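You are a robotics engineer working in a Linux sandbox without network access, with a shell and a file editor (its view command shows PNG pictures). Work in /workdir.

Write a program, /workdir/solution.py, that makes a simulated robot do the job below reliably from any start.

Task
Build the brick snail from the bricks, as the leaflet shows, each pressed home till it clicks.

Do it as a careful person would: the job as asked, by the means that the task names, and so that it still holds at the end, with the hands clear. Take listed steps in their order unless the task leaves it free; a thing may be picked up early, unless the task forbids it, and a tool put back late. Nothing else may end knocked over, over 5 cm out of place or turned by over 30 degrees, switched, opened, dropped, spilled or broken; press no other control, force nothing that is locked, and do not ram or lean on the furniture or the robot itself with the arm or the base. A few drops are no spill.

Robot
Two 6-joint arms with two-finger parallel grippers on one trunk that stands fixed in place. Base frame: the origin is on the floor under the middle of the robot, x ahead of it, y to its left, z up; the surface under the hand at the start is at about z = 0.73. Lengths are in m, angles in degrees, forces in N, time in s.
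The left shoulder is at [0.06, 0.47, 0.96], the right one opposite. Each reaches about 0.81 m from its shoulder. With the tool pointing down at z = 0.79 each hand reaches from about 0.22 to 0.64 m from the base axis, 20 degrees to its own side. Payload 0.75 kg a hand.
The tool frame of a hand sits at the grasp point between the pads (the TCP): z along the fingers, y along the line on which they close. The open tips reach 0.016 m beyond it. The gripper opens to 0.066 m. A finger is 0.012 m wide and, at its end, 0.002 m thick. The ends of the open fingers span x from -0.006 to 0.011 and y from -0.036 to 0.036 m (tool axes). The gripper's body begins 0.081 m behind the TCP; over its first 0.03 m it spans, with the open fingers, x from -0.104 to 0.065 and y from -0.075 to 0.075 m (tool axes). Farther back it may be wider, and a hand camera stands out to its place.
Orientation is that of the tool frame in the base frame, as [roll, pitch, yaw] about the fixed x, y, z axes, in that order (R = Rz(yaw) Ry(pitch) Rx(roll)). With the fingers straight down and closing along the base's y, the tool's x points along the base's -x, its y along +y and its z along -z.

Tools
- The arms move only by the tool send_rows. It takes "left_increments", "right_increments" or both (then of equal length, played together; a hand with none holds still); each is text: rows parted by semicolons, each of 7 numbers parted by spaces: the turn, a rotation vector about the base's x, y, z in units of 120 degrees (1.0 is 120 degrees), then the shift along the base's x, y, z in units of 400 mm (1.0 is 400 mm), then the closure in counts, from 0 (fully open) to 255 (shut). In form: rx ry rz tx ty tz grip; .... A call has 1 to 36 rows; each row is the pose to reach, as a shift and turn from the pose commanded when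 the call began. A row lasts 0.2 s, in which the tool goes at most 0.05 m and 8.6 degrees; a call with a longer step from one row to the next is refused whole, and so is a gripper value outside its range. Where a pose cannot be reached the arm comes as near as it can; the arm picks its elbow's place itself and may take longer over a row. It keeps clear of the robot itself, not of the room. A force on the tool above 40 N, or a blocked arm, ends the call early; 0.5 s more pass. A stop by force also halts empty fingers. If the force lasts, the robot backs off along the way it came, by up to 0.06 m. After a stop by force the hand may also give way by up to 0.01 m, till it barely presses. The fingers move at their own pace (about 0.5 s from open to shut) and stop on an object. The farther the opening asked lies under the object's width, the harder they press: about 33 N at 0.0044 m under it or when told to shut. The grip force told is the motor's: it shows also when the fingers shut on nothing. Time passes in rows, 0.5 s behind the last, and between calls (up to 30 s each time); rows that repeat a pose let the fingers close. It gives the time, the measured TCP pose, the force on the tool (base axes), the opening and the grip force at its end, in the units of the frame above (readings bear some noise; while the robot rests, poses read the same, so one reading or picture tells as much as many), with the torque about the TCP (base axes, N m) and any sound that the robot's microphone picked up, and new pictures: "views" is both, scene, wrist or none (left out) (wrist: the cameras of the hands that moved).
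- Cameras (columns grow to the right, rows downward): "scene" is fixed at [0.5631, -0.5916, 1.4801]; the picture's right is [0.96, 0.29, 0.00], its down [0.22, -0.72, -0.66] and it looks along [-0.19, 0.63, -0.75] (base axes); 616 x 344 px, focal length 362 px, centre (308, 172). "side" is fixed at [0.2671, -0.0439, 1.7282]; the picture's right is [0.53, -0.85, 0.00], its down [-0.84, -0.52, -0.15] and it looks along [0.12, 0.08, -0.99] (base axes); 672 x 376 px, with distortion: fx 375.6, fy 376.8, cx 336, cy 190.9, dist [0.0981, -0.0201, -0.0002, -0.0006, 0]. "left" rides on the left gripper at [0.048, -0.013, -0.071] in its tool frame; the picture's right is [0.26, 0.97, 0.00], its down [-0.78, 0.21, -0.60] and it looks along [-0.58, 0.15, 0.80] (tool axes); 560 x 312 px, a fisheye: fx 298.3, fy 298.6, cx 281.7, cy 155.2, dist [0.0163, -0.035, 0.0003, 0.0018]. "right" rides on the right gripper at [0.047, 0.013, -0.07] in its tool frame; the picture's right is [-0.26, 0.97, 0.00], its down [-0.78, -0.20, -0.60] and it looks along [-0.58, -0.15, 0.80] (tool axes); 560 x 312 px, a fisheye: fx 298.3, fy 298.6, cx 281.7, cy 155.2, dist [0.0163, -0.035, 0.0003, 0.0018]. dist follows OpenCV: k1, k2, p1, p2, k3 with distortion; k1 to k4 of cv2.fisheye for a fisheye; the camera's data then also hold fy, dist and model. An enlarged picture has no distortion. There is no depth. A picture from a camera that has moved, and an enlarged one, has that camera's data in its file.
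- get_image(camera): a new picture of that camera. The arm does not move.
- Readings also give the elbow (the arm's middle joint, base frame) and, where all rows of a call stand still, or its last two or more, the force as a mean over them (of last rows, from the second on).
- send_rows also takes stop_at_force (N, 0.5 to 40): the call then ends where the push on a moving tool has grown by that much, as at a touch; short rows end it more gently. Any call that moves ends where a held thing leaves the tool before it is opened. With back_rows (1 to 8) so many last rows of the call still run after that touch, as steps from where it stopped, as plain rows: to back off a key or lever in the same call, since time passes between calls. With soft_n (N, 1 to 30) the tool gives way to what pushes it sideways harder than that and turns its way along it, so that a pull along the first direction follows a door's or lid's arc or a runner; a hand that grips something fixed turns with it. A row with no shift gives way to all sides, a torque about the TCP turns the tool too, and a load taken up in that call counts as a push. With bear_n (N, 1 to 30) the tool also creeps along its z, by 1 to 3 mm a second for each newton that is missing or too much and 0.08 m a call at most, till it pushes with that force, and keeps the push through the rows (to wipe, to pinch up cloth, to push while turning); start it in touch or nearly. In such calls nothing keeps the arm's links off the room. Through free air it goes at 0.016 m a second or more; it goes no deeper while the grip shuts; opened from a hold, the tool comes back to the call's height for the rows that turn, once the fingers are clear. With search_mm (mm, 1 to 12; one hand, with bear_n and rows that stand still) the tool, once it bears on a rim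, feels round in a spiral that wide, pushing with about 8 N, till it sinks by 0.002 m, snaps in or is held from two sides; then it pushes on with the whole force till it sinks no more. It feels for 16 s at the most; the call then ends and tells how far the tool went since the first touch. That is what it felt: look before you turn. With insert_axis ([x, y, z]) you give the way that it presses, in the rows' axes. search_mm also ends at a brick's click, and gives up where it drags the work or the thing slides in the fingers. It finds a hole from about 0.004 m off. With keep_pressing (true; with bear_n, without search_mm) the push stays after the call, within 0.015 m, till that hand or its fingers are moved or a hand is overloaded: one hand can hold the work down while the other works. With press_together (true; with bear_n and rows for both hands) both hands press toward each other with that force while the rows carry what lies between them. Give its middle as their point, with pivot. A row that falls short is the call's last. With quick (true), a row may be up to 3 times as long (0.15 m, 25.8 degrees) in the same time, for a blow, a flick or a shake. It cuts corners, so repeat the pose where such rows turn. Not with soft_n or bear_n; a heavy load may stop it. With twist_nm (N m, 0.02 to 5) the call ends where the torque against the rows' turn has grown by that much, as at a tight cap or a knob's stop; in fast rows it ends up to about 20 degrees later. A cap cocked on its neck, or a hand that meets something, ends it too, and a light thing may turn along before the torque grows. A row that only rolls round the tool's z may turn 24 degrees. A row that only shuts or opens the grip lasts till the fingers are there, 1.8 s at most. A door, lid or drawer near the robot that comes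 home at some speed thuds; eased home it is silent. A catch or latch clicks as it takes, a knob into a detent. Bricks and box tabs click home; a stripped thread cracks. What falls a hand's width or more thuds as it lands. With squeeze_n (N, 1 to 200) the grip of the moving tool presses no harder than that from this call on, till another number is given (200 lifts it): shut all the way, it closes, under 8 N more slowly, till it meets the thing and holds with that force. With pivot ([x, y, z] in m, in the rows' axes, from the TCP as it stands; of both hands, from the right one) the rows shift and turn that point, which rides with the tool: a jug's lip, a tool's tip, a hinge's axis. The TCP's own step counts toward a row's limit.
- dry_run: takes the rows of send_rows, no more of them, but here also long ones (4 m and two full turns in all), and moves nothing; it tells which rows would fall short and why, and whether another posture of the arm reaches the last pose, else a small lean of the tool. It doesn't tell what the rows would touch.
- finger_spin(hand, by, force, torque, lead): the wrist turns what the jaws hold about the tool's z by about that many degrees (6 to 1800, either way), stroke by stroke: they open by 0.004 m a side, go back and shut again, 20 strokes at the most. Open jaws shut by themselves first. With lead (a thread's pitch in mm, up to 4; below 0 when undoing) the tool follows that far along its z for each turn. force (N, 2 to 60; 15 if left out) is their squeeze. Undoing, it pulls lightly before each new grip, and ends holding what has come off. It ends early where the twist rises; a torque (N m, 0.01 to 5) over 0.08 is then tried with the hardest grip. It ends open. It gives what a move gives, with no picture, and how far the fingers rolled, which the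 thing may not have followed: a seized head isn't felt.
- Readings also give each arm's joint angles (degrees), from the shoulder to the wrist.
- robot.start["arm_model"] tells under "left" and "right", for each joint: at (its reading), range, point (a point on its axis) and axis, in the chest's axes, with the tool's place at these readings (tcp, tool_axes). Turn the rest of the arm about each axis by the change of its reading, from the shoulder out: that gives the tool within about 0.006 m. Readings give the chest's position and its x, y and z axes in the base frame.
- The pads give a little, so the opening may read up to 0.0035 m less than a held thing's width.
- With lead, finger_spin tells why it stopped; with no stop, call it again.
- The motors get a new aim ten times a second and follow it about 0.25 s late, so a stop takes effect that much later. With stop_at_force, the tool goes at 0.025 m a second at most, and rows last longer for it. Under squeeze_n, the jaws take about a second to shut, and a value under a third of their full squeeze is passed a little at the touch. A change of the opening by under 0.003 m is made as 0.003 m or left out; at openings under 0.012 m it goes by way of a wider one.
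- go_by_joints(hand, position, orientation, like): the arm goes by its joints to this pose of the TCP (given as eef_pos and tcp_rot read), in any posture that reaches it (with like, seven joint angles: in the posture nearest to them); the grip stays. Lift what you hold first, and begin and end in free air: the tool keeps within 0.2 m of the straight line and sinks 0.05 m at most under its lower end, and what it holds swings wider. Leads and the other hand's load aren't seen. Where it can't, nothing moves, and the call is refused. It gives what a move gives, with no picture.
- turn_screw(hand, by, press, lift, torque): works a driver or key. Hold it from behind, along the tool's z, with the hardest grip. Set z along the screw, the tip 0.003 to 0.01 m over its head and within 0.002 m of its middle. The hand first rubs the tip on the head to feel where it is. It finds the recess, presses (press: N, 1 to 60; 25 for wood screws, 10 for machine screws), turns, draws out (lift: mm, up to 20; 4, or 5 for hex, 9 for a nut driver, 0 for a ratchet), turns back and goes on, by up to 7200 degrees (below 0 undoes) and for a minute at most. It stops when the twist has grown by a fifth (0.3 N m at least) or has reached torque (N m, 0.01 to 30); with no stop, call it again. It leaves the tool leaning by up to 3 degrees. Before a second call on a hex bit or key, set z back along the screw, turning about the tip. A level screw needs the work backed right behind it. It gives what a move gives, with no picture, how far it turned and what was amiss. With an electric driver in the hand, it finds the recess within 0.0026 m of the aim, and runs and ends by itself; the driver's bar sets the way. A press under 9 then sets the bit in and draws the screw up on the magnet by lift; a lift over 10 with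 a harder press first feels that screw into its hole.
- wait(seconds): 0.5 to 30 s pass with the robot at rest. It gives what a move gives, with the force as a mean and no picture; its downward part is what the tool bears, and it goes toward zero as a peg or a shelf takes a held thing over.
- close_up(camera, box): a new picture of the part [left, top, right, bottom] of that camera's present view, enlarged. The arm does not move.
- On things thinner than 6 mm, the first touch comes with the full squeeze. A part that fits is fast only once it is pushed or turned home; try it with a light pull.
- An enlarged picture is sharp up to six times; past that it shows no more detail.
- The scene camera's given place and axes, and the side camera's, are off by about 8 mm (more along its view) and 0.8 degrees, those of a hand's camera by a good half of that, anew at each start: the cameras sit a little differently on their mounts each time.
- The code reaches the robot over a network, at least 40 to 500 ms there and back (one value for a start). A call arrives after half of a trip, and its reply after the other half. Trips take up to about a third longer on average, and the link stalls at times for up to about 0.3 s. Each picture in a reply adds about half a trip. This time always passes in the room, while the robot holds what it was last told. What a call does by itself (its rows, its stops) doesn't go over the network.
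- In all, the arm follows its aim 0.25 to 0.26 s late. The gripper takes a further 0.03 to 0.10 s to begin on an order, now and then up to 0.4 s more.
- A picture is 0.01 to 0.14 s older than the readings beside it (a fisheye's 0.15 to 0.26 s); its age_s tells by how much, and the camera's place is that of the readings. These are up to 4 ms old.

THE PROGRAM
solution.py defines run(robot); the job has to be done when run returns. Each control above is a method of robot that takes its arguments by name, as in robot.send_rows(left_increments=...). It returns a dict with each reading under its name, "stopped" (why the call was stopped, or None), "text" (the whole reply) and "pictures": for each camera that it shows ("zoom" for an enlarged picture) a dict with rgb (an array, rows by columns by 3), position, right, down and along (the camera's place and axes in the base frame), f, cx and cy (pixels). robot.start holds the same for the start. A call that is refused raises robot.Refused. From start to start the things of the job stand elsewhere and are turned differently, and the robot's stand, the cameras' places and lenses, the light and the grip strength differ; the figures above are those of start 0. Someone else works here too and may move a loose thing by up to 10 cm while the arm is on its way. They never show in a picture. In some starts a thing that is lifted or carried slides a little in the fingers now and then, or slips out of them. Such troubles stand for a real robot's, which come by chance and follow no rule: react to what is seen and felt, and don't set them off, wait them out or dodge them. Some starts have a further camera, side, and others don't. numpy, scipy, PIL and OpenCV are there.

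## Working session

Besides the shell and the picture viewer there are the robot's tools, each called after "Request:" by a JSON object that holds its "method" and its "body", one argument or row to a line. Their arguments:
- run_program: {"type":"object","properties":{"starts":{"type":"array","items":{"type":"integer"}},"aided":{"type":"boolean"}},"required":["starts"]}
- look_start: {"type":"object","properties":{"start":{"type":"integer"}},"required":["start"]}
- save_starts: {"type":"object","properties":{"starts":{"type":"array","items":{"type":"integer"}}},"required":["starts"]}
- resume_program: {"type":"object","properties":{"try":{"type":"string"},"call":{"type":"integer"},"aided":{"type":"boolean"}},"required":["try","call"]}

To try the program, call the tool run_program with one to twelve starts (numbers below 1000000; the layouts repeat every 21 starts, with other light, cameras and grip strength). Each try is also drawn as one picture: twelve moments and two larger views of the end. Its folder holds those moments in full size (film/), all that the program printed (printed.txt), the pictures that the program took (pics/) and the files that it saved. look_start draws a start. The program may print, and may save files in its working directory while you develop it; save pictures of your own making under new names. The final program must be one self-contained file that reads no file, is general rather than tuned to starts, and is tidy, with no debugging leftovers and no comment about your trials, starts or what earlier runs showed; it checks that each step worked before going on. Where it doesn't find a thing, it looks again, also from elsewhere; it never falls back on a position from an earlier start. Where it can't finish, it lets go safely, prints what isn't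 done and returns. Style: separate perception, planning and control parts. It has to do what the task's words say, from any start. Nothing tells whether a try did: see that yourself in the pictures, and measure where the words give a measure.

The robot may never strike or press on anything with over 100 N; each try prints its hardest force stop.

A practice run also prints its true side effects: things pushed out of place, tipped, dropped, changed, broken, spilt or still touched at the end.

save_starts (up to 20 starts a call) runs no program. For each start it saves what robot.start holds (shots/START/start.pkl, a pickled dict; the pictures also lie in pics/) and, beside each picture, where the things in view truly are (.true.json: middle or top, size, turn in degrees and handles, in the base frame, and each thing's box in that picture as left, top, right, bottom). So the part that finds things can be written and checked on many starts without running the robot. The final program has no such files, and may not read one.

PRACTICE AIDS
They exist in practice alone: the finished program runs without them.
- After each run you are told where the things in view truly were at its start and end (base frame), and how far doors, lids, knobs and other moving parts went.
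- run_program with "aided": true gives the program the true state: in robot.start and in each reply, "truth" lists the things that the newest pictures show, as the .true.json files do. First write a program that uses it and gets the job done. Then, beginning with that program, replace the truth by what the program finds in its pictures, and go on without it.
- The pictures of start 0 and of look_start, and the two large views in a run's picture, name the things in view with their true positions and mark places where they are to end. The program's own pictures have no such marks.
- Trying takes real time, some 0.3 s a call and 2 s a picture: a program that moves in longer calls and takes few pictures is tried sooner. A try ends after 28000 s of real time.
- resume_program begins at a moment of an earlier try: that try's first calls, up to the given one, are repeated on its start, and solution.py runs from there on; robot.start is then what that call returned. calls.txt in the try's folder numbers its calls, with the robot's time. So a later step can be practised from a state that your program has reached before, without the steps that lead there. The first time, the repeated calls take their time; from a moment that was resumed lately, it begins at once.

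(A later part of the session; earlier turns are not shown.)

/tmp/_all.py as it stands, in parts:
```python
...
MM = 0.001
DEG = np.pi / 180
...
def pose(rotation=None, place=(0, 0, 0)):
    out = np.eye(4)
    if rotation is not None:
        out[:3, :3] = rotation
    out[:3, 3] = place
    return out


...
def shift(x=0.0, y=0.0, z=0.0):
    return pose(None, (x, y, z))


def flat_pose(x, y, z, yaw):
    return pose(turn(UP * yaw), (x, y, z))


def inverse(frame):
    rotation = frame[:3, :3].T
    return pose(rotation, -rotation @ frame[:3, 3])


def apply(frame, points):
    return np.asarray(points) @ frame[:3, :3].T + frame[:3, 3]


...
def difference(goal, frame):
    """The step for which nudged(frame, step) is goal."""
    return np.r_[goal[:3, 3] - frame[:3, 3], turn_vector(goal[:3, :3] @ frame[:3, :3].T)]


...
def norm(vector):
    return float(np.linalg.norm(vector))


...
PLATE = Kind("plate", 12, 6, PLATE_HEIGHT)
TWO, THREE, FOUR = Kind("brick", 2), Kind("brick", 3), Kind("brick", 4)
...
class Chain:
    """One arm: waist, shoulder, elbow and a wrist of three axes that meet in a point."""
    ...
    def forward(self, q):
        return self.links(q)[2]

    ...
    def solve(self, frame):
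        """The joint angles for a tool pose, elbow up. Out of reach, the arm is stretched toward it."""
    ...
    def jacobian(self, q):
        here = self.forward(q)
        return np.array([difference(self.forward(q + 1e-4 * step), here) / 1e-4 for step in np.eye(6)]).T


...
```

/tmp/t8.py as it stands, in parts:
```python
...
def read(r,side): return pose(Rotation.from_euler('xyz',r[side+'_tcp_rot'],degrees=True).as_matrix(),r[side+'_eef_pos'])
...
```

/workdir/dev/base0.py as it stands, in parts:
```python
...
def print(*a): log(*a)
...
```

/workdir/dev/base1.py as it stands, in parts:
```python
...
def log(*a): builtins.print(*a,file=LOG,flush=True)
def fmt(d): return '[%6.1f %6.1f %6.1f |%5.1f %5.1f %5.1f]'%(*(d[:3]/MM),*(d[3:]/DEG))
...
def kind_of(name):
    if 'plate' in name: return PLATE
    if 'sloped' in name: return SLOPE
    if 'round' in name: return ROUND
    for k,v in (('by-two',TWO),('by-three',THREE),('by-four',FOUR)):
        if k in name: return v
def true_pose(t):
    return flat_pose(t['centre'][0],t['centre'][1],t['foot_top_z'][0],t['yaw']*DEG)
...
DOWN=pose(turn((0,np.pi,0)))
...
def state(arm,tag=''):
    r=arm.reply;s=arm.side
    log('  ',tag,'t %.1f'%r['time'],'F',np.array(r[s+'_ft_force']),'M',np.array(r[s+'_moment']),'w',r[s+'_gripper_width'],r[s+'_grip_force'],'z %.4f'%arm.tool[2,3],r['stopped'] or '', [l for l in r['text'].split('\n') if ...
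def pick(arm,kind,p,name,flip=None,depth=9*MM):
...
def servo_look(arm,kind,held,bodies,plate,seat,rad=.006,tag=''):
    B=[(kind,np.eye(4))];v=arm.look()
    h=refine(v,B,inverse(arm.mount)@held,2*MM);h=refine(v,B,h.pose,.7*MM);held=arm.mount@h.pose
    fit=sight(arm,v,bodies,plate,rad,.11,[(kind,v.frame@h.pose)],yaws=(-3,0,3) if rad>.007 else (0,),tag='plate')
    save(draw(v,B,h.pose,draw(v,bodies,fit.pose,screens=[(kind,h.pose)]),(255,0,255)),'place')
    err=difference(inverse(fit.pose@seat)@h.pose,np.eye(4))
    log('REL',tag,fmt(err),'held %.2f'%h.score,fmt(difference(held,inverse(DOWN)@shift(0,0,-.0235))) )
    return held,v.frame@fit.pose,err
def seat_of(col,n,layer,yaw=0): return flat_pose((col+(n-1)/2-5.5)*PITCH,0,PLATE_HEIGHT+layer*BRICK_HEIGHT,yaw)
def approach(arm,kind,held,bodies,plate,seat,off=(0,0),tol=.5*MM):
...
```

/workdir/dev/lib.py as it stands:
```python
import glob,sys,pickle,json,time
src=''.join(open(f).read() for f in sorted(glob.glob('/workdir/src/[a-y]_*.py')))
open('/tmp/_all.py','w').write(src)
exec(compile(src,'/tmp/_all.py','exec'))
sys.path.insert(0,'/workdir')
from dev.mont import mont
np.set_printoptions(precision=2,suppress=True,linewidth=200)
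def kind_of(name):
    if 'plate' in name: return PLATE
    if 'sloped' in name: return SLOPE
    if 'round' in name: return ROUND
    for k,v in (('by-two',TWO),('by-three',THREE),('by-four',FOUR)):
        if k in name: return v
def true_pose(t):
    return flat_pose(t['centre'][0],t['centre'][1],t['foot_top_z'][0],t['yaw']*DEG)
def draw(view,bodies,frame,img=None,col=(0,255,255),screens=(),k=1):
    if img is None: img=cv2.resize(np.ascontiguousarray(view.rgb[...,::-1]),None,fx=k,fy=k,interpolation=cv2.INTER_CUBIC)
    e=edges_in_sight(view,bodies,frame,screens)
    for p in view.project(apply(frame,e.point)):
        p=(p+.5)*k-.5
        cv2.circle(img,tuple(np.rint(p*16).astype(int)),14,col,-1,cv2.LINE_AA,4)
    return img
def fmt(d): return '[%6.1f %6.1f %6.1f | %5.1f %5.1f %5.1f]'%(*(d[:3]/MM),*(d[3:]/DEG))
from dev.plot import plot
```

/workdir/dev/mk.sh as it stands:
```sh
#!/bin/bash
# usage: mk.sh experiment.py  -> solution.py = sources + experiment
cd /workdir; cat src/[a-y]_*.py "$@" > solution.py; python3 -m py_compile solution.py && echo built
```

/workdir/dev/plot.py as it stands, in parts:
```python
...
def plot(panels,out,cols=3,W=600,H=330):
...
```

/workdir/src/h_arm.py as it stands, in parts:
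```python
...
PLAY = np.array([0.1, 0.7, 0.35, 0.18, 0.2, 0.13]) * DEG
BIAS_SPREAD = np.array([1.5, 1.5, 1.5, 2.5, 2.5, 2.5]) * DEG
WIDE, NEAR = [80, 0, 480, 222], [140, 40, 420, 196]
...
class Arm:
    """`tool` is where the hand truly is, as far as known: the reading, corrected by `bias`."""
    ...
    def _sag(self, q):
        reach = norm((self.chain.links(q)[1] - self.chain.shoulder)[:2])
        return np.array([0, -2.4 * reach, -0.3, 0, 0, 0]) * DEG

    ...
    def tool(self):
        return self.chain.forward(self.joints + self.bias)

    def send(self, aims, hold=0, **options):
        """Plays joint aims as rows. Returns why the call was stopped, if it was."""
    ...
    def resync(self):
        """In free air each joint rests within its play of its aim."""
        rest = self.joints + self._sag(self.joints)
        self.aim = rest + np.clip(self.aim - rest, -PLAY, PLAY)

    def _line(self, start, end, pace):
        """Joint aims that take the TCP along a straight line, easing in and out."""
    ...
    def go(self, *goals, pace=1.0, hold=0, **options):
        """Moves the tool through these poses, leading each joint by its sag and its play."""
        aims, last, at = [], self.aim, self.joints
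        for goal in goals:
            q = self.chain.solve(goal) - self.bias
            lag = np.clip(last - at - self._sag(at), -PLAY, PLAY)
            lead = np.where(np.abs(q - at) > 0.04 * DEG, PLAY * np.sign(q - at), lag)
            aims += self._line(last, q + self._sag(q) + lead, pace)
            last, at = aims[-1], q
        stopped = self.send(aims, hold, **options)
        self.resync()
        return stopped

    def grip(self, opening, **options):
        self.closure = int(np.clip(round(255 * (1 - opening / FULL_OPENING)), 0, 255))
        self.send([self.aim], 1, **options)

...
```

```bash
cd /workdir && python3 - <<'EOF'
s=open('/workdir/src/h_arm.py').read()
s=s.replace("""            aims += self._line(last, q + self._sag(q) + lead, pace)
""","""            taut = at + self._sag(at) + lead
            aims += self._line(last, taut, 1.0) + self._line(taut, q + self._sag(q) + lead, pace)
""")
s=s.replace("""    def grip(self, opening""","""    def push(self, force, rows=3, hold=1, **options):
        \"\"\"Leans on what the tool touches, straight down, by loading each joint's spring in proportion.\"\"\"
        torque = self.chain.jacobian(self.joints + self.bias)[2] * -force
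        goal = self.joints + self._sag(self.joints) + torque / STIFFNESS + PLAY * np.clip(torque / 0.5, -1, 1)
        return self.send(np.linspace(self.aim, goal, rows + 1)[1:], hold, **options)

    def grip(self, opening""").replace("BIAS_SPREAD =","STIFFNESS = np.array([43.0, 265.0, 190.0, 10.0, 37.0, 10.4])\nBIAS_SPREAD =")
open('/workdir/src/h_arm.py','w').write(s)
EOF
cat > dev/e_snap.py <<'EOF'
def run(robot):
    T=robot.start['truth'];rng=np.random.default_rng(0)
    P=true_pose([t for t in T if 'plate' in t['name']][0])
    arm=min((Arm(robot,s) for s in('left','right')),key=lambda a:norm(a.chain.shoulder-P[:3,3]))
    other=Arm(robot,'left' if arm.side=='right' else 'right')
    sg=np.sign(other.chain.shoulder[1]);other.go(pose(other.tool[:3,:3],(.3,.42*sg,1.03)))
    bricks=sorted([t for t in T if kind_of(t['name']) in(TWO,THREE,FOUR)],key=lambda t:norm(arm.chain.shoulder-t['centre']))
    if norm(apply(P,(.05,0,0))-arm.chain.shoulder)<norm(apply(P,(-.05,0,0))-arm.chain.shoulder): P=P@flat_pose(0,0,0,np.pi)
    bodies=[(PLATE,np.eye(4))];L=[]
    for layer,t in enumerate(bricks[:4]):
        kind=kind_of(t['name']);log('=====',t['name'])
        held=pick(arm,kind,true_pose(t),t['name'],depth=11*MM)
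        seat=min((seat_of(1+5*(layer%2),kind.columns,layer//2,y) for y in(0,np.pi)),key=lambda s:abs(arm.chain.solve(P@s@inverse(held))[5]))
        held,P=approach(arm,kind,held,bodies,P,seat,tol=.005)
        for k,r in enumerate((1.8,1.3,.8,.4,0,0,0,0,0)):
            a=rng.uniform(0,7);off=r*MM*np.array([np.cos(a),np.sin(a)])
            g=P@seat@shift(*off,.003)@inverse(held)
            arm.go(shift(0,0,.006)@g);arm.go(g,pace=.15);state(arm,'touch')
            held,P,e0=servo_look(arm,kind,held,bodies,P,seat,.004)
            for F in ((15,25) if layer!=1 else (20,)):
                if layer==1: arm.send([arm.aim],2,bear_n=20,search_mm=3);log(arm.reply['text'][-700:])
                else: arm.push(F)
                state(arm,'press');rep=arm.reply
                held,P,e1=servo_look(arm,kind,held,bodies,P,seat,.004)
                log('RES',k,F,'want',off*1000,fmt(e0),'->',fmt(e1),'F',rep[arm.side+'_ft_force'],'click' in rep['text'])
                if e1[2]<1*MM: break
            arm.push(0);arm.resync()
            if e1[2]<1*MM: break
            arm.go(shift(0,0,.005)@arm.tool,pace=.3)
            held,P,e2=servo_look(arm,kind,held,bodies,P,seat,.004)
        arm.grip(.04);arm.go(shift(0,0,.05)@arm.tool,pace=.5);arm.grip(.066)
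        bodies.append((kind,seat))
EOF
dev/mk.sh dev/base1.py dev/e_snap.py
```

```text
built
```

Request:
{"method": "run_program", "body": {
  "starts": [8,12],
  "aided": true
}}

```text
start 8: the program ran to its end; ended at 410 s after 298 calls; force stops 0; side effects: none; picture: runs/012_start8/film.png
truly, at the start (base frame, m): green base plate middle [0.424, -0.16, 0.735], turned -93.0 degrees; yellow two-by-two sloped brick middle [0.252, -0.399, 0.742], turned -126.0 degrees; yellow two-by-four brick middle [0.259, -0.186, 0.742], turned 82.0 degrees; yellow two-by-four brick middle [0.533, -0.301, 0.742], turned -61.0 degrees; red two-by-three brick middle [0.405, 0.122, 0.742], turned 34.0 degrees; white two-by-three brick middle [0.37, -0.43, 0.742], turned -36.0 degrees; yellow two-by-two brick middle [0.528, -0.066, 0.742], turned 86.0 degrees; white two-by-two brick middle [0.544, -0.009, 0.742], turned -36.0 degrees; blue two-by-four brick middle [0.293, -0.289, 0.742], turned 147.0 degrees; red two-by-two sloped brick middle [0.289, -0.09, 0.742], turned -73.0 degrees; white two-by-two brick middle [0.323, -0.214, 0.742], turned -65.0 degrees; red two-by-two sloped brick middle [0.246, -0.026, 0.742], turned 92.0 degrees; yellow two-by-three brick middle [0.614, 0.107, 0.742], turned 37.0 degrees; black round brick middle [0.272, 0.055, 0.742], turned -81.0 degrees; black round brick middle [0.541, 0.083, 0.742], turned -65.0 degrees; sticker middle [0.381, 0.275, 0.805], turned -90.0 degrees
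truly, at the end (base frame, m): green base plate middle [0.433, -0.152, 0.735], turned -94.0 degrees; yellow two-by-two sloped brick middle [0.252, -0.399, 0.742], turned -126.0 degrees; yellow two-by-four brick middle [0.43, -0.2, 0.767], turned 86.0 degrees; yellow two-by-four brick middle [0.533, -0.301, 0.742], turned -61.0 degrees; red two-by-three brick middle [0.405, 0.122, 0.742], turned 34.0 degrees; white two-by-three brick middle [0.434, -0.128, 0.748], turned 86.0 degrees; yellow two-by-two brick middle [0.528, -0.066, 0.742], turned 86.0 degrees; white two-by-two brick middle [0.544, -0.009, 0.742], turned -36.0 degrees; blue two-by-four brick middle [0.43, -0.2, 0.748], turned -94.0 degrees; red two-by-two sloped brick middle [0.289, -0.09, 0.742], turned -73.0 degrees; white two-by-two brick middle [0.435, -0.136, 0.772], turned -96.0 degrees; red two-by-two sloped brick middle [0.246, -0.026, 0.742], turned 92.0 degrees; yellow two-by-three brick middle [0.614, 0.107, 0.742], turned 37.0 degrees; black round brick middle [0.272, 0.055, 0.742], turned -81.0 degrees; black round brick middle [0.541, 0.083, 0.742], turned -65.0 degrees; brick snail leaflet middle [0.679, -0.18, 0.863], turned -90.0 degrees

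start 12: the program ran to its end; ended at 347 s after 247 calls; force stops 0; side effects: none; picture: runs/012_start12/film.png
truly, at the start (base frame, m): green base plate middle [0.401, 0.106, 0.735], turned -69.0 degrees; yellow two-by-two sloped brick middle [0.336, -0.122, 0.742], turned 124.0 degrees; yellow two-by-four brick middle [0.363, 0.335, 0.742], turned 91.0 degrees; yellow two-by-four brick middle [0.324, -0.196, 0.742], turned -109.0 degrees; red two-by-three brick middle [0.264, 0.286, 0.742], turned -26.0 degrees; white two-by-three brick middle [0.647, -0.234, 0.742], turned -59.0 degrees; yellow two-by-two brick middle [0.281, 0.355, 0.742], turned -135.0 degrees; white two-by-two brick middle [0.543, 0.056, 0.742], turned 102.0 degrees; blue two-by-four brick middle [0.513, -0.14, 0.742], turned 126.0 degrees; red two-by-two sloped brick middle [0.531, -0.237, 0.742], turned -58.0 degrees; white two-by-two brick middle [0.27, -0.273, 0.742], turned -70.0 degrees; red two-by-two sloped brick middle [0.276, 0.12, 0.742], turned -75.0 degrees; yellow two-by-three brick middle [0.511, 0.27, 0.742], turned 22.0 degrees; black round brick middle [0.575, 0.186, 0.742], turned 137.0 degrees; black round brick middle [0.426, 0.322, 0.742], turned 4.0 degrees; sticker middle [0.431, 0.475, 0.805], turned -90.0 degrees
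truly, at the end (base frame, m): green base plate middle [0.404, 0.106, 0.735], turned -66.0 degrees; yellow two-by-two sloped brick middle [0.336, -0.122, 0.742], turned 124.0 degrees; yellow two-by-four brick middle [0.385, 0.15, 0.767], turned 114.0 degrees; yellow two-by-four brick middle [0.324, -0.196, 0.742], turned -109.0 degrees; red two-by-three brick middle [0.414, 0.084, 0.748], turned -66.0 degrees; white two-by-three brick middle [0.647, -0.234, 0.742], turned -59.0 degrees; yellow two-by-two brick middle [0.378, 0.165, 0.748], turned 114.0 degrees; white two-by-two brick middle [0.543, 0.056, 0.742], turned 102.0 degrees; blue two-by-four brick middle [0.513, -0.14, 0.742], turned 126.0 degrees; red two-by-two sloped brick middle [0.531, -0.237, 0.742], turned -58.0 degrees; white two-by-two brick middle [0.27, -0.273, 0.742], turned -70.0 degrees; red two-by-two sloped brick middle [0.276, 0.12, 0.742], turned -75.0 degrees; yellow two-by-three brick middle [0.414, 0.084, 0.767], turned -66.0 degrees; black round brick middle [0.575, 0.186, 0.742], turned 137.0 degrees; black round brick middle [0.426, 0.322, 0.742], turned 4.0 degrees; brick snail leaflet middle [0.708, 0.036, 0.863], turned -90.0 degrees
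```

```bash
cd /workdir && for s in 8 12; do grep -E "=====|mount|MOVED|^held|RES|sound|search|felt" runs/012_start$s/log.txt | cut -c1-230; done
```

```text
===== blue two-by-four brick
mount [-8.54  1.51  4.86] 0.4604777007711156
held 0.7843253581590401 348 [  -0.5    0.2   -3.7 | -0.8  -0.4   0.2] vs seen [   0.3   -3.9   -0.9 | -0.4  -0.2   0.2]
RES 0 15 want [-0.45 -1.74] [  -2.0   -1.5    4.4 |  0.3   0.2  -0.1] -> [  -2.0   -1.5    4.4 |  0.6   0.0  -0.2] F [4.9, 3.8, 24.2] False
RES 0 25 want [-0.45 -1.74] [  -2.0   -1.5    4.4 |  0.3   0.2  -0.1] -> [  -1.9   -1.5    4.3 |  0.3   0.0  -0.3] F [4.0, 2.9, 33.8] False
RES 1 15 want [-0.41  1.23] [  -1.8    2.6    6.1 |  0.4   0.4  -0.5] -> [  -1.3    2.0    4.4 |  0.1   0.2  -0.7] F [4.5, 2.7, 19.8] False
RES 1 25 want [-0.41  1.23] [  -1.8    2.6    6.1 |  0.4   0.4  -0.5] -> [  -1.3    2.0    4.4 | -0.0   0.2  -0.7] F [4.9, 3.3, 27.2] False
RES 2 15 want [0.77 0.23] [   0.3    0.3    6.7 |  0.5   0.3   0.3] -> [   1.6   -1.5    4.3 |  0.3   0.3  -0.1] F [3.2, 2.1, 23.6] False
RES 2 25 want [0.77 0.23] [   0.3    0.3    6.7 |  0.5   0.3   0.3] -> [   1.6   -1.5    4.3 |  0.4   0.4  -0.1] F [6.6, 4.5, 38.5] False
RES 3 15 want [0.4  0.05] [  -0.4    0.3    4.1 |  0.0   0.1  -0.2] -> [   0.0   -0.1    3.1 | -0.1   0.0   0.0] F [0.2, 1.2, 16.8] False
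RES 3 25 want [0.4  0.05] [  -0.4    0.3    4.1 |  0.0   0.1  -0.2] -> [   0.0   -0.1    0.1 | -0.1   0.3   0.0] F [7.0, 4.4, 23.4] True
===== white two-by-three brick
held 0.6466577681782782 258 [  -0.2    0.2   -2.5 | -0.5  -0.3   0.0] vs seen [   0.2   -0.9   -0.0 | -0.3  -0.1  -0.1]
RES 0 20 want [ 1.5 -1. ] [   3.1   -2.2    4.3 | -0.1  -0.3  -0.2] -> [   2.6   -1.7    4.2 |  0.2  -0.4   0.2] F [5.8, 6.9, 8.8] False
RES 1 20 want [1.29 0.14] [   1.8   -0.4    6.9 | -0.2  -0.3   0.1] -> [   2.5    0.4    4.2 | -0.7  -0.0   1.7] F [-4.7, -1.5, 8.8] False
RES 2 20 want [-0.36 -0.71] [  -1.0   -2.7    4.3 |  0.2   0.0  -0.9] -> [  -0.7   -1.8    4.2 |  0.0  -0.4  -1.1] F [-5.7, -4.3, 12.7] False
RES 3 20 want [ 0.15 -0.37] [  -1.7   -2.4    4.3 | -0.1  -0.2   0.0] -> [  -1.2   -2.6    4.4 | -1.1  -0.4   0.0] F [0.7, -1.5, 8.3] False
RES 4 20 want [-0. -0.] [   1.7    0.3    4.1 | -0.2  -0.1   0.1] -> [   1.6    0.4    4.3 | -1.2   0.3  -1.8] F [2.6, -0.4, 8.2] False
RES 5 20 want [0. 0.] [   1.1   -1.8    5.1 |  0.1  -0.2  -0.6] -> [   1.4   -2.7    4.4 | -1.1  -0.4  -0.3] F [3.0, 1.3, 12.5] False
RES 6 20 want [ 0. -0.] [   0.2   -0.6    4.0 |  0.2   0.0  -0.1] -> [   0.2   -0.1    0.3 | -1.0  -0.5  -0.0] F [0.2, -0.1, 10.8] False
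===== yellow two-by-four brick
held 0.770048894022261 354 [   1.6    0.3   -1.5 | -0.8   0.2   0.1] vs seen [   1.1    0.1   -0.5 | -0.9   0.3   0.1]
RES 0 15 want [1.8  0.03] [   4.6   -0.6    4.3 | -0.6  -0.2   0.1] -> [   4.7   -0.6    4.1 | -0.7   0.1   0.2] F [5.9, 3.1, 20.6] False
RES 0 25 want [1.8  0.03] [   4.6   -0.6    4.3 | -0.6  -0.2   0.1] -> [   4.6   -0.6    4.1 | -0.5   0.1   0.2] F [7.5, 4.9, 30.0] False
RES 1 15 want [ 1.25 -0.36] [   1.3   -0.3    4.4 | -0.0  -0.3  -0.0] -> [   1.3   -0.0    4.3 |  0.2   0.1   0.2] F [2.2, 2.0, 17.6] False
RES 1 25 want [ 1.25 -0.36] [   1.3   -0.3    4.4 | -0.0  -0.3  -0.0] -> [   1.3   -0.0    4.2 |  0.4   0.1  -0.0] F [7.1, 4.9, 34.1] False
RES 2 15 want [0.78 0.19] [   0.3    1.3    4.6 | -0.1  -0.2  -0.0] -> [   0.8    1.2    4.3 | -0.5   0.1   0.0] F [4.7, 3.0, 22.7] False
RES 2 25 want [0.78 0.19] [   0.3    1.3    4.6 | -0.1  -0.2  -0.0] -> [   0.9    1.2    4.2 | -0.3   0.1   0.0] F [6.1, 5.6, 34.5] False
RES 3 15 want [ 0.15 -0.37] [   0.6   -0.0    5.2 |  0.2  -0.2  -0.1] -> [  -0.0   -0.1    3.0 |  0.3  -0.2  -0.0] F [5.6, 5.7, 15.2] False
RES 3 25 want [ 0.15 -0.37] [   0.6   -0.0    5.2 |  0.2  -0.2  -0.1] -> [  -0.1   -0.1   -0.0 |  0.6  -0.1  -0.0] F [4.8, 3.4, 24.7] True
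===== white two-by-two brick
held 0.6247095035826536 187 [   0.5    0.4    1.9 | -0.8  -0.5   0.3] vs seen [  -0.2   -1.5    1.1 | -0.6  -0.4   0.3]
RES 0 15 want [0.6 1.7] [  -1.7    2.8    4.8 |  1.3   1.3  -0.4] -> [  -1.5    3.0    4.4 |  1.2   0.8  -0.4] F [5.0, 4.7, 21.7] False
RES 0 25 want [0.6 1.7] [  -1.7    2.8    4.8 |  1.3   1.3  -0.4] -> [  -1.6    3.4    4.0 | -0.0   1.0  -0.4] F [2.5, 1.3, 28.3] True
RES 1 15 want [ 1.26 -0.31] [   1.8   -1.2    5.5 |  0.4  -0.3  -0.1] -> [   1.3   -1.3    4.1 |  0.6   0.9  -0.2] F [5.5, 4.8, 18.5] False
RES 1 25 want [ 1.26 -0.31] [   1.8   -1.2    5.5 |  0.4  -0.3  -0.1] -> [   1.3   -1.2    4.0 |  0.7   1.0  -0.2] F [8.1, 6.9, 26.3] False
RES 2 15 want [-0.64 -0.48] [  -2.3   -0.6    5.5 | -0.0   0.2   0.3] -> [  -3.5   -0.1    4.3 | -0.9   0.1   0.5] F [6.8, 4.5, 17.2] False
RES 2 25 want [-0.64 -0.48] [  -2.3   -0.6    5.5 | -0.0   0.2   0.3] -> [  -3.4   -0.2    4.3 | -0.9  -0.0   0.4] F [5.4, 3.7, 29.7] False
RES 3 15 want [-0.2   0.35] [  -0.8    2.9    5.7 |  0.6   0.5   0.1] -> [  -0.3    2.6    4.2 |  0.7   0.6   0.0] F [7.1, 4.4, 19.5] False
RES 3 25 want [-0.2   0.35] [  -0.8    2.9    5.7 |  0.6   0.5   0.1] -> [  -0.3    2.6    3.9 | -0.1   0.6   0.1] F [5.1, 4.5, 31.4] False
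RES 4 15 want [-0.  0.] [   0.6   -0.6    6.4 | -0.5   0.2  -0.3] -> [   1.3   -1.8    4.2 |  0.4   0.7  -0.7] F [4.7, 4.2, 19.4] False
RES 4 25 want [-0.  0.] [   0.6   -0.6    6.4 | -0.5   0.2  -0.3] -> [   1.3   -1.8    4.2 |  0.7   1.1  -0.9] F [7.2, 6.5, 31.5] False
RES 5 15 want [0. 0.] [   1.2   -0.9    4.5 | -0.0  -0.1   0.2] -> [   1.0   -0.5    4.2 | -0.0   1.0   0.7] F [2.6, 1.5, 22.9] False
RES 5 25 want [0. 0.] [   1.2   -0.9    4.5 | -0.0  -0.1   0.2] -> [   1.0   -0.5    4.2 |  0.0   0.8   0.5] F [6.2, 4.8, 34.6] False
RES 6 15 want [0. 0.] [  -2.0    2.4    6.1 |  0.3   0.3   0.1] -> [  -1.8    1.4    4.2 |  0.0   0.5  -0.4] F [4.1, 2.2, 21.2] False
RES 6 25 want [0. 0.] [  -2.0    2.4    6.1 |  0.3   0.3   0.1] -> [  -1.8    1.4    4.2 |  0.0   0.5  -0.4] F [6.8, 4.5, 31.5] False
RES 7 15 want [-0. -0.] [  -0.8   -1.1    4.2 |  0.4  -0.1   0.5] -> [  -0.9   -1.1    4.1 |  0.6   0.4   0.2] F [1.8, 0.6, 16.8] False
RES 7 25 want [-0. -0.] [  -0.8   -1.1    4.2 |  0.4  -0.1   0.5] -> [  -0.7   -1.2    4.1 |  0.5   0.6   0.2] F [9.3, 6.4, 32.1] False
RES 8 15 want [-0. -0.] [  -2.0    1.9    7.9 |  0.6   1.3   0.0] -> [  -1.4    1.3    4.2 |  0.4   0.8  -0.1] F [5.3, 4.8, 16.1] False
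RES 8 25 want [-0. -0.] [  -2.0    1.9    7.9 |  0.6   1.3   0.0] -> [  -1.3    1.2    4.2 |  0.0   0.5  -0.3] F [2.3, 1.9, 28.3] False
===== yellow two-by-two brick
mount [-6.89 -0.13  4.73] 0.45472032777738974
held 0.6866074386522432 181 [   1.2    0.2   -1.6 | -0.6  -0.6   0.1] vs seen [   0.4   -1.6   -0.7 | -0.6  -0.8  -0.2]
RES 0 15 want [-0.45 -1.74] [  -0.2   -0.8    4.5 | -0.0   0.2  -0.0] -> [  -0.1   -0.8    4.2 |  0.9   0.6   0.2] F [3.5, -3.3, 7.3] False
RES 0 25 want [-0.45 -1.74] [  -0.2   -0.8    4.5 | -0.0   0.2  -0.0] -> [   0.4    2.0    3.7 |  0.3   1.0  -0.2] F [6.2, -5.1, 28.7] True
RES 1 15 want [-0.41  1.23] [   0.4    1.5    6.8 | -0.4  -0.5  -0.1] -> [   0.0   -1.7    5.5 | -0.2  -0.6  -0.7] F [4.2, -4.3, 15.6] False
RES 1 25 want [-0.41  1.23] [   0.4    1.5    6.8 | -0.4  -0.5  -0.1] -> [  -0.2   -1.5    5.2 |  0.1   0.6  -1.1] F [5.2, -5.0, 27.7] True
RES 2 15 want [0.77 0.23] [   0.4    1.5    6.8 | -0.5  -0.2  -0.1] -> [   2.0    0.4    2.8 | -0.1  -0.1  -0.2] F [2.2, -1.5, 16.5] False
RES 2 25 want [0.77 0.23] [   0.4    1.5    6.8 | -0.5  -0.2  -0.1] -> [  -0.1    0.0    0.2 | -0.1   0.6  -0.1] F [5.3, -5.0, 27.7] False
===== red two-by-three brick
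held 0.7925936585864352 259 [   0.6    0.1   -1.7 | -0.4  -0.3   0.1] vs seen [   0.7   -0.3   -0.7 | -0.3  -0.2   0.0]
RES 0 20 want [1.79 0.21] [   4.1    1.4    4.3 |  0.0  -0.4   0.2] -> [   3.8    2.5    4.2 | -0.6   0.1  -0.2] F [-5.8, 4.0, 8.8] False
RES 1 20 want [ 1.08 -0.72] [   3.0    0.4    4.2 |  0.1   0.3   0.1] -> [   3.3    1.5    4.2 | -0.3   0.0  -1.8] F [-4.1, 3.9, 9.8] False
RES 2 20 want [0.8  0.08] [   0.6    1.1    4.3 | -0.3   0.3   0.4] -> [   3.4    3.9    4.1 | -0.6   0.1  -0.5] F [-7.3, 5.6, 10.7] False
RES 3 20 want [-0.18 -0.36] [   3.2   -0.4    4.6 |  0.1  -0.1  -0.2] -> [   3.2   -1.4    4.2 |  0.8   0.3   1.5] F [7.7, -5.1, 8.9] False
RES 4 20 want [ 0. -0.] [  -3.6   -1.5    4.5 | -0.1   0.2  -0.1] -> [  -2.4   -0.3    4.2 |  0.5  -0.6   0.1] F [4.0, -1.9, 10.7] False
RES 5 20 want [-0. -0.] [   0.2    0.0    3.7 | -0.4  -0.0  -0.1] -> [   0.2    0.0    0.3 |  0.1  -0.6   0.1] F [-4.2, 6.0, 9.7] False
===== yellow two-by-four brick
held 0.7264931756805078 332 [  -0.8    0.1   -2.0 | -0.2  -0.2   0.3] vs seen [  -0.1   -0.7   -0.8 | -0.1  -0.3  -0.1]
RES 0 15 want [1.74 0.47] [   4.1    0.6    4.1 | -0.2   0.1  -0.5] -> [   4.1    0.6    4.1 | -0.0  -0.0  -0.4] F [3.1, -1.7, 23.6] False
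RES 0 25 want [1.74 0.47] [   4.1    0.6    4.1 | -0.2   0.1  -0.5] -> [   4.1    0.6    4.1 | -0.0   0.1  -0.4] F [4.1, -2.4, 28.7] False
RES 1 15 want [ 1.09 -0.7 ] [   0.4   -1.0    4.5 |  0.2   0.1   0.2] -> [  -0.2   -1.6    4.0 | -0.2   0.2   0.4] F [1.7, -2.3, 22.4] False
RES 1 25 want [ 1.09 -0.7 ] [   0.4   -1.0    4.5 |  0.2   0.1   0.2] -> [  -0.1   -1.6    3.9 | -0.1  -0.4   0.5] F [2.6, -3.7, 28.8] False
RES 2 15 want [0.8  0.02] [   0.9   -0.7    4.6 | -0.2   0.5  -0.4] -> [   1.3   -0.5    4.1 |  0.1  -0.0  -0.1] F [6.6, -7.0, 21.1] False
RES 2 25 want [0.8  0.02] [   0.9   -0.7    4.6 | -0.2   0.5  -0.4] -> [   1.4   -0.4    4.0 | -0.5  -0.5  -0.3] F [8.6, -8.6, 28.3] False
RES 3 15 want [ 0.38 -0.11] [   2.2    0.7    4.2 | -0.0  -0.2   0.1] -> [   1.8    0.5    4.1 | -0.1  -0.2  -0.4] F [3.5, -3.2, 17.3] False
RES 3 25 want [ 0.38 -0.11] [   2.2    0.7    4.2 | -0.0  -0.2   0.1] -> [   1.9    0.6    4.1 | -0.0  -0.2  -0.7] F [7.6, -6.9, 27.8] False
RES 4 15 want [0. 0.] [  -1.4   -0.4    5.3 | -0.2   0.4   0.2] -> [   0.1    0.0    0.1 | -0.0  -1.5  -0.1] F [5.4, -3.8, 17.2] False
===== yellow two-by-three brick
held 0.7542885093261584 256 [   1.6   -0.0   -3.2 |  0.4  -0.0   0.2] vs seen [   1.0    1.3   -1.1 |  0.3  -0.0  -0.2]
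RES 0 15 want [ 0.69 -1.66] [   2.1   -1.1    5.1 |  0.3  -0.2   0.0] -> [   2.1   -1.2    4.8 |  0.4  -0.8   0.2] F [6.7, -7.1, 20.0] False
RES 0 25 want [ 0.69 -1.66] [   2.1   -1.1    5.1 |  0.3  -0.2   0.0] -> [   2.1   -1.2    4.7 |  0.3  -0.8   0.2] F [7.2, -8.6, 28.4] False
RES 1 15 want [0.44 1.23] [   1.8    3.2    6.7 | -0.0  -0.5   0.3] -> [   1.4    3.0    4.7 | -0.3  -0.8   0.3] F [-1.7, 2.5, 19.2] False
RES 1 25 want [0.44 1.23] [   1.8    3.2    6.7 | -0.0  -0.5   0.3] -> [   1.4    3.0    4.6 | -0.4  -0.7   0.3] F [1.6, -2.6, 28.9] False
RES 2 15 want [ 0.78 -0.19] [   0.2   -0.7    6.3 | -0.0   0.1   0.1] -> [   1.1   -0.6    4.6 | -0.1  -0.8   0.0] F [0.1, -0.9, 16.5] False
RES 2 25 want [ 0.78 -0.19] [   0.2   -0.7    6.3 | -0.0   0.1   0.1] -> [   1.0   -0.6    4.6 | -0.0  -0.8   0.1] F [7.8, -7.3, 29.6] False
RES 3 15 want [-0.32 -0.24] [   2.2    1.2    8.1 |  0.8  -0.8   0.1] -> [   1.1    0.8    4.7 |  0.5  -1.0   0.2] F [1.7, -1.8, 19.7] False
RES 3 25 want [-0.32 -0.24] [   2.2    1.2    8.1 |  0.8  -0.8   0.1] -> [   1.0    0.7    4.7 | -0.0  -0.9   0.4] F [9.0, -8.5, 36.0] False
RES 4 15 want [-0.  0.] [  -0.3   -0.7    5.1 | -0.5   0.2  -0.1] -> [   0.1   -0.0    2.7 | -0.2  -0.3  -0.0] F [7.3, -7.9, 16.0] False
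RES 4 25 want [-0.  0.] [  -0.3   -0.7    5.1 | -0.5   0.2  -0.1] -> [   0.1   -0.0    0.2 | -0.0  -0.4  -0.1] F [6.2, -5.0, 29.0] True
```

```bash
cd /workdir && cat > dev/e_rep.py <<'EOF'
def run(robot):
    arm=Arm(robot,'right');other=Arm(robot,'left');other.go(pose(other.tool[:3,:3],(.3,.42,1.03)))
    g=flat_pose(.42,-.2,.84,.3)@DOWN;arm.go(g);L={}
    C=arm.chain;a0=C.solve(g)
    back=np.array([.6,-2.5,-1.2,1,2.5,1])*DEG
    def stroke(tag,a,rows,hold=0):
        arm.send([a+back*.7,a+back,a+back]+[a+back*s for s in rows],hold)
        L.setdefault(tag,[]).append((a,arm.joints.copy(),np.array(arm.reply['right_joint angles'])[C.used]*DEG,arm.reply['right_ft_force'],arm.reply['right_moment'],arm.reply['time']))
    lin=lambda n:np.linspace(1,0,n+1)[1:]
    for k in range(14): stroke('same4',a0,lin(4))
    for tag,rows,hold in(('n1',lin(1),0),('n4',lin(4),0),('n4hold',lin(4),5),('n12',lin(12),0),('n25',lin(25),0)):
        for k in range(14): stroke(tag,C.solve(shift(k*.2*MM,0,0)@g),rows,hold)
    pickle.dump((L,C.__dict__),open('log.pkl','wb'))
    for tag,l in L.items():
        D=np.array([difference(C.forward(x[1]),C.forward(x[0])) for x in l]);Q=np.array([x[1]-x[0] for x in l])/DEG
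        log(tag,fmt(D.mean(0)),fmt(D.std(0)),Q.mean(0),Q.std(0))
EOF
dev/mk.sh dev/base1.py dev/e_rep.py
```

```text
built
```

Request:
{"method": "run_program", "body": {
  "starts": [8],
  "aided": true
}}

```text
start 8: the program ran to its end; ended at 265 s after 86 calls; force stops 0; side effects: none; picture: runs/013_start8/film.png
truly, at the start (base frame, m): green base plate middle [0.424, -0.16, 0.735], turned -93.0 degrees; yellow two-by-two sloped brick middle [0.252, -0.399, 0.742], turned -126.0 degrees; yellow two-by-four brick middle [0.259, -0.186, 0.742], turned 82.0 degrees; yellow two-by-four brick middle [0.533, -0.301, 0.742], turned -61.0 degrees; red two-by-three brick middle [0.405, 0.122, 0.742], turned 34.0 degrees; white two-by-three brick middle [0.37, -0.43, 0.742], turned -36.0 degrees; yellow two-by-two brick middle [0.528, -0.066, 0.742], turned 86.0 degrees; white two-by-two brick middle [0.544, -0.009, 0.742], turned -36.0 degrees; blue two-by-four brick middle [0.293, -0.289, 0.742], turned 147.0 degrees; red two-by-two sloped brick middle [0.289, -0.09, 0.742], turned -73.0 degrees; white two-by-two brick middle [0.323, -0.214, 0.742], turned -65.0 degrees; red two-by-two sloped brick middle [0.246, -0.026, 0.742], turned 92.0 degrees; yellow two-by-three brick middle [0.614, 0.107, 0.742], turned 37.0 degrees; black round brick middle [0.272, 0.055, 0.742], turned -81.0 degrees; black round brick middle [0.541, 0.083, 0.742], turned -65.0 degrees; sticker middle [0.381, 0.275, 0.805], turned -90.0 degrees
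truly, at the end (base frame, m): green base plate middle [0.424, -0.16, 0.735], turned -93.0 degrees; yellow two-by-two sloped brick middle [0.252, -0.399, 0.742], turned -126.0 degrees; yellow two-by-four brick middle [0.259, -0.186, 0.742], turned 82.0 degrees; yellow two-by-four brick middle [0.533, -0.301, 0.742], turned -61.0 degrees; red two-by-three brick middle [0.405, 0.122, 0.742], turned 34.0 degrees; white two-by-three brick middle [0.37, -0.43, 0.742], turned -36.0 degrees; yellow two-by-two brick middle [0.528, -0.066, 0.742], turned 86.0 degrees; white two-by-two brick middle [0.544, -0.009, 0.742], turned -36.0 degrees; blue two-by-four brick middle [0.293, -0.289, 0.742], turned 147.0 degrees; red two-by-two sloped brick middle [0.289, -0.09, 0.742], turned -73.0 degrees; white two-by-two brick middle [0.323, -0.214, 0.742], turned -65.0 degrees; red two-by-two sloped brick middle [0.246, -0.026, 0.742], turned 92.0 degrees; yellow two-by-three brick middle [0.614, 0.107, 0.742], turned 37.0 degrees; black round brick middle [0.272, 0.055, 0.742], turned -81.0 degrees; black round brick middle [0.541, 0.083, 0.742], turned -65.0 degrees; brick snail leaflet middle [0.679, -0.18, 0.863], turned -90.0 degrees
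```

```bash
cd /workdir && cat runs/013_start8/log.txt; cat > /tmp/t12.py <<'EOF'
exec(open('/workdir/dev/lib.py').read())
L,d=pickle.load(open('/workdir/runs/013_start8/log.pkl','rb'));C=Chain.__new__(Chain);C.__dict__=d
A=[x for l in L.values() for x in l]
D=np.array([difference(C.forward(x[1]),C.forward(x[0])) for x in A]);Q=np.array([x[1]-x[0] for x in A])/DEG
plot([('xyz',list((D[:,:3]-D[:,:3].mean(0)).T*1000)),('rot',list((D[:,3:]-D[:,3:].mean(0)).T/DEG))]+[('q%d'%j,[Q[:,j],[(x[2][j]-x[0][j])/DEG for x in A]]) for j in range(6)],'/tmp/a.png',2,800,250)
print(np.corrcoef(Q.T));print(np.corrcoef(D.T))
EOF
python3 /tmp/t12.py
```

```text
same4 [   0.2    1.6   -3.8 |  0.2   0.1   0.5] [   0.7    0.8    0.6 |  0.1   0.1   0.1] [ 0.05  0.55 -0.12  0.26 -0.44 -0.63] [0.08 0.12 0.24 0.1  0.18 0.15]
n1 [   0.6    2.3   -3.2 |  0.1   0.1   0.4] [   1.2    1.3    1.0 |  0.1   0.2   0.1] [ 0.12  0.65 -0.41  0.18 -0.19 -0.42] [0.21 0.18 0.29 0.14 0.27 0.23]
n4 [   0.8    1.7   -3.1 |  0.2   0.1   0.5] [   0.6    0.7    0.7 |  0.1   0.1   0.1] [ 0.01  0.57 -0.31  0.28 -0.26 -0.63] [0.1  0.13 0.22 0.1  0.22 0.2 ]
n4hold [   0.2    1.3   -4.4 |  0.1   0.2   0.6] [   0.6    1.0    0.7 |  0.1   0.1   0.1] [ 0.03  0.63 -0.13  0.22 -0.42 -0.67] [0.09 0.13 0.22 0.13 0.2  0.13]
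n12 [   0.3    1.6   -3.7 |  0.1   0.1   0.6] [   0.6    0.5    0.5 |  0.1   0.2   0.1] [ 0.1   0.58 -0.2   0.11 -0.36 -0.51] [0.06 0.12 0.15 0.06 0.22 0.18]
n25 [   0.6    1.4   -4.0 |  0.1   0.1   0.5] [   0.5    0.4    0.6 |  0.1   0.1   0.1] [ 0.04  0.62 -0.2   0.14 -0.39 -0.57] [0.06 0.12 0.21 0.13 0.22 0.15]
[[ 1.   -0.    0.09 -0.33 -0.21  0.74]
 [-0.    1.   -0.72  0.05  0.4  -0.09]
 [ 0.09 -0.72  1.   -0.26 -0.83  0.05]
 [-0.33  0.05 -0.26  1.    0.41 -0.39]
 [-0.21  0.4  -0.83  0.41  1.   -0.18]
 [ 0.74 -0.09  0.05 -0.39 -0.18  1.  ]]
[[ 1.   -0.13  0.23  0.02 -0.02 -0.05]
 [-0.13  1.    0.16  0.2  -0.06 -0.21]
 [ 0.23  0.16  1.    0.33  0.07 -0.32]
 [ 0.02  0.2   0.33  1.   -0.05 -0.33]
 [-0.02 -0.06  0.07 -0.05  1.    0.01]
 [-0.05 -0.21 -0.32 -0.33  0.01  1.  ]]
```

View /tmp/a.png

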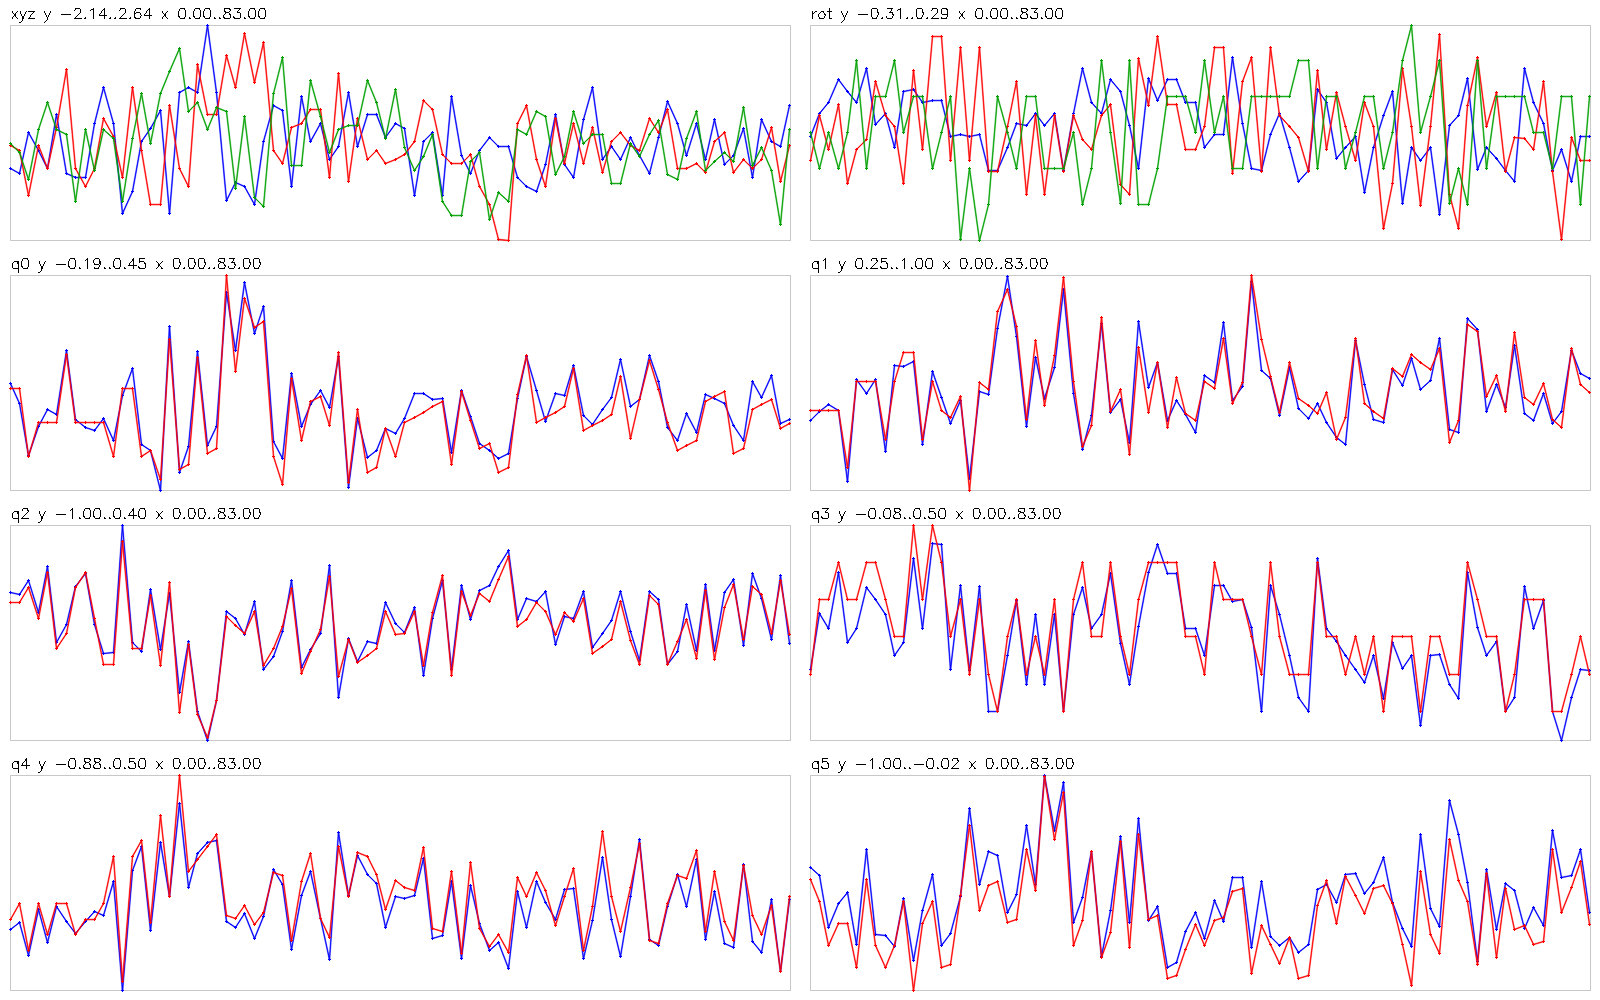

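```bash
cd /workdir && grep -h -i -E "click|=====" runs/012_start12/log.txt runs/012_start8/log.txt | cut -c1-330; grep -h "press" runs/012_start12/log.txt | sed -n '7,9p' | cut -c1-600; grep -h -B1 -A3 "RES 5 20" runs/012_start12/log.txt | cut -c1-200;  grep -h -E "mm|felt|spiral" runs/012_start12/log.txt | grep -v press| cut -c1-400 | sort | uniq | head
```

```text
===== yellow two-by-two brick
   press t 28.8 F [ 6.2 -5.1 28.7] M [ 0.22 -0.01  0.03] w 0.0307 20.9 z 0.7639  ['heard: click']
   press t 37.8 F [ 5.2 -5.  27.7] M [0.19 0.15 0.01] w 0.0307 20.9 z 0.7636  ['heard: click']
===== red two-by-three brick
===== yellow two-by-four brick
===== yellow two-by-three brick
   touch t 301.1 F [-1.   0.2  6.5] M [0.09 0.07 0.03] w 0.0307 21.0 z 0.7863  ['heard: click']
   press t 341.0 F [ 6.2 -5.  29. ] M [-0.04  0.31  0.01] w 0.0307 21.6 z 0.7786  ['heard: click']
===== blue two-by-four brick
   press t 56.7 F [ 7.   4.4 23.4] M [-0.16  0.16  0.04] w 0.0304 33.3 z 0.7592  ['heard: click']
===== white two-by-three brick
===== yellow two-by-four brick
   press t 301.8 F [ 4.8  3.4 24.7] M [ 0.15 -0.15 -0.08] w 0.0305 32.4 z 0.7809  ['heard: click']
===== white two-by-two brick
   press t 330.2 F [ 2.5  1.3 28.3] M [ 0.05 -0.23  0.04] w 0.0304 32.8 z 0.7929  ['heard: click']
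   press t 89.7 F [-5.8  4.   8.8] M [-0.11 -0.13 -0.01] w 0.0307 21.1 z 0.7674  ['the left tool went since the first touch: [0.0033, -0.0001, -0.0007]']
   press t 112.7 F [-4.1  3.9  9.8] M [-0.11  0.07 -0.04] w 0.0307 20.8 z 0.7669  ['the left tool went since the first touch: [0.0035, -0.0001, -0.0006]']
   press t 135.5 F [-7.3  5.6 10.7] M [-0.07 -0.18  0.04] w 0.0307 20.8 z 0.7665  ['the left tool went since the first touch: [0.0028, -0.0005, -0.0005]']
REL  [   0.2    0.0    0.3 |  0.1  -0.6   0.1] held 0.79 [   2.3   -0.2   -1.6 |  0.8   7.1  -0.2]
RES 5 20 want [-0. -0.] [   0.2    0.0    3.7 | -0.4  -0.0  -0.1] -> [   0.2    0.0    0.3 |  0.1  -0.6   0.1] F [-4.2, 6.0, 9.7] False
===== yellow two-by-four brick
hover [   3.2   -2.3    0.8 | -0.3  -0.1   0.4]
sight pick 0.54 0.81 n361 [   1.3   -7.1    1.4 | -0.6  -0.3   0.8] -> [  -0.9   -4.1   -0.0 | -0.1   0.0   0.5] bias [ 0.17 -0.31  0.4   0.65 -0.64 -2.35]
```

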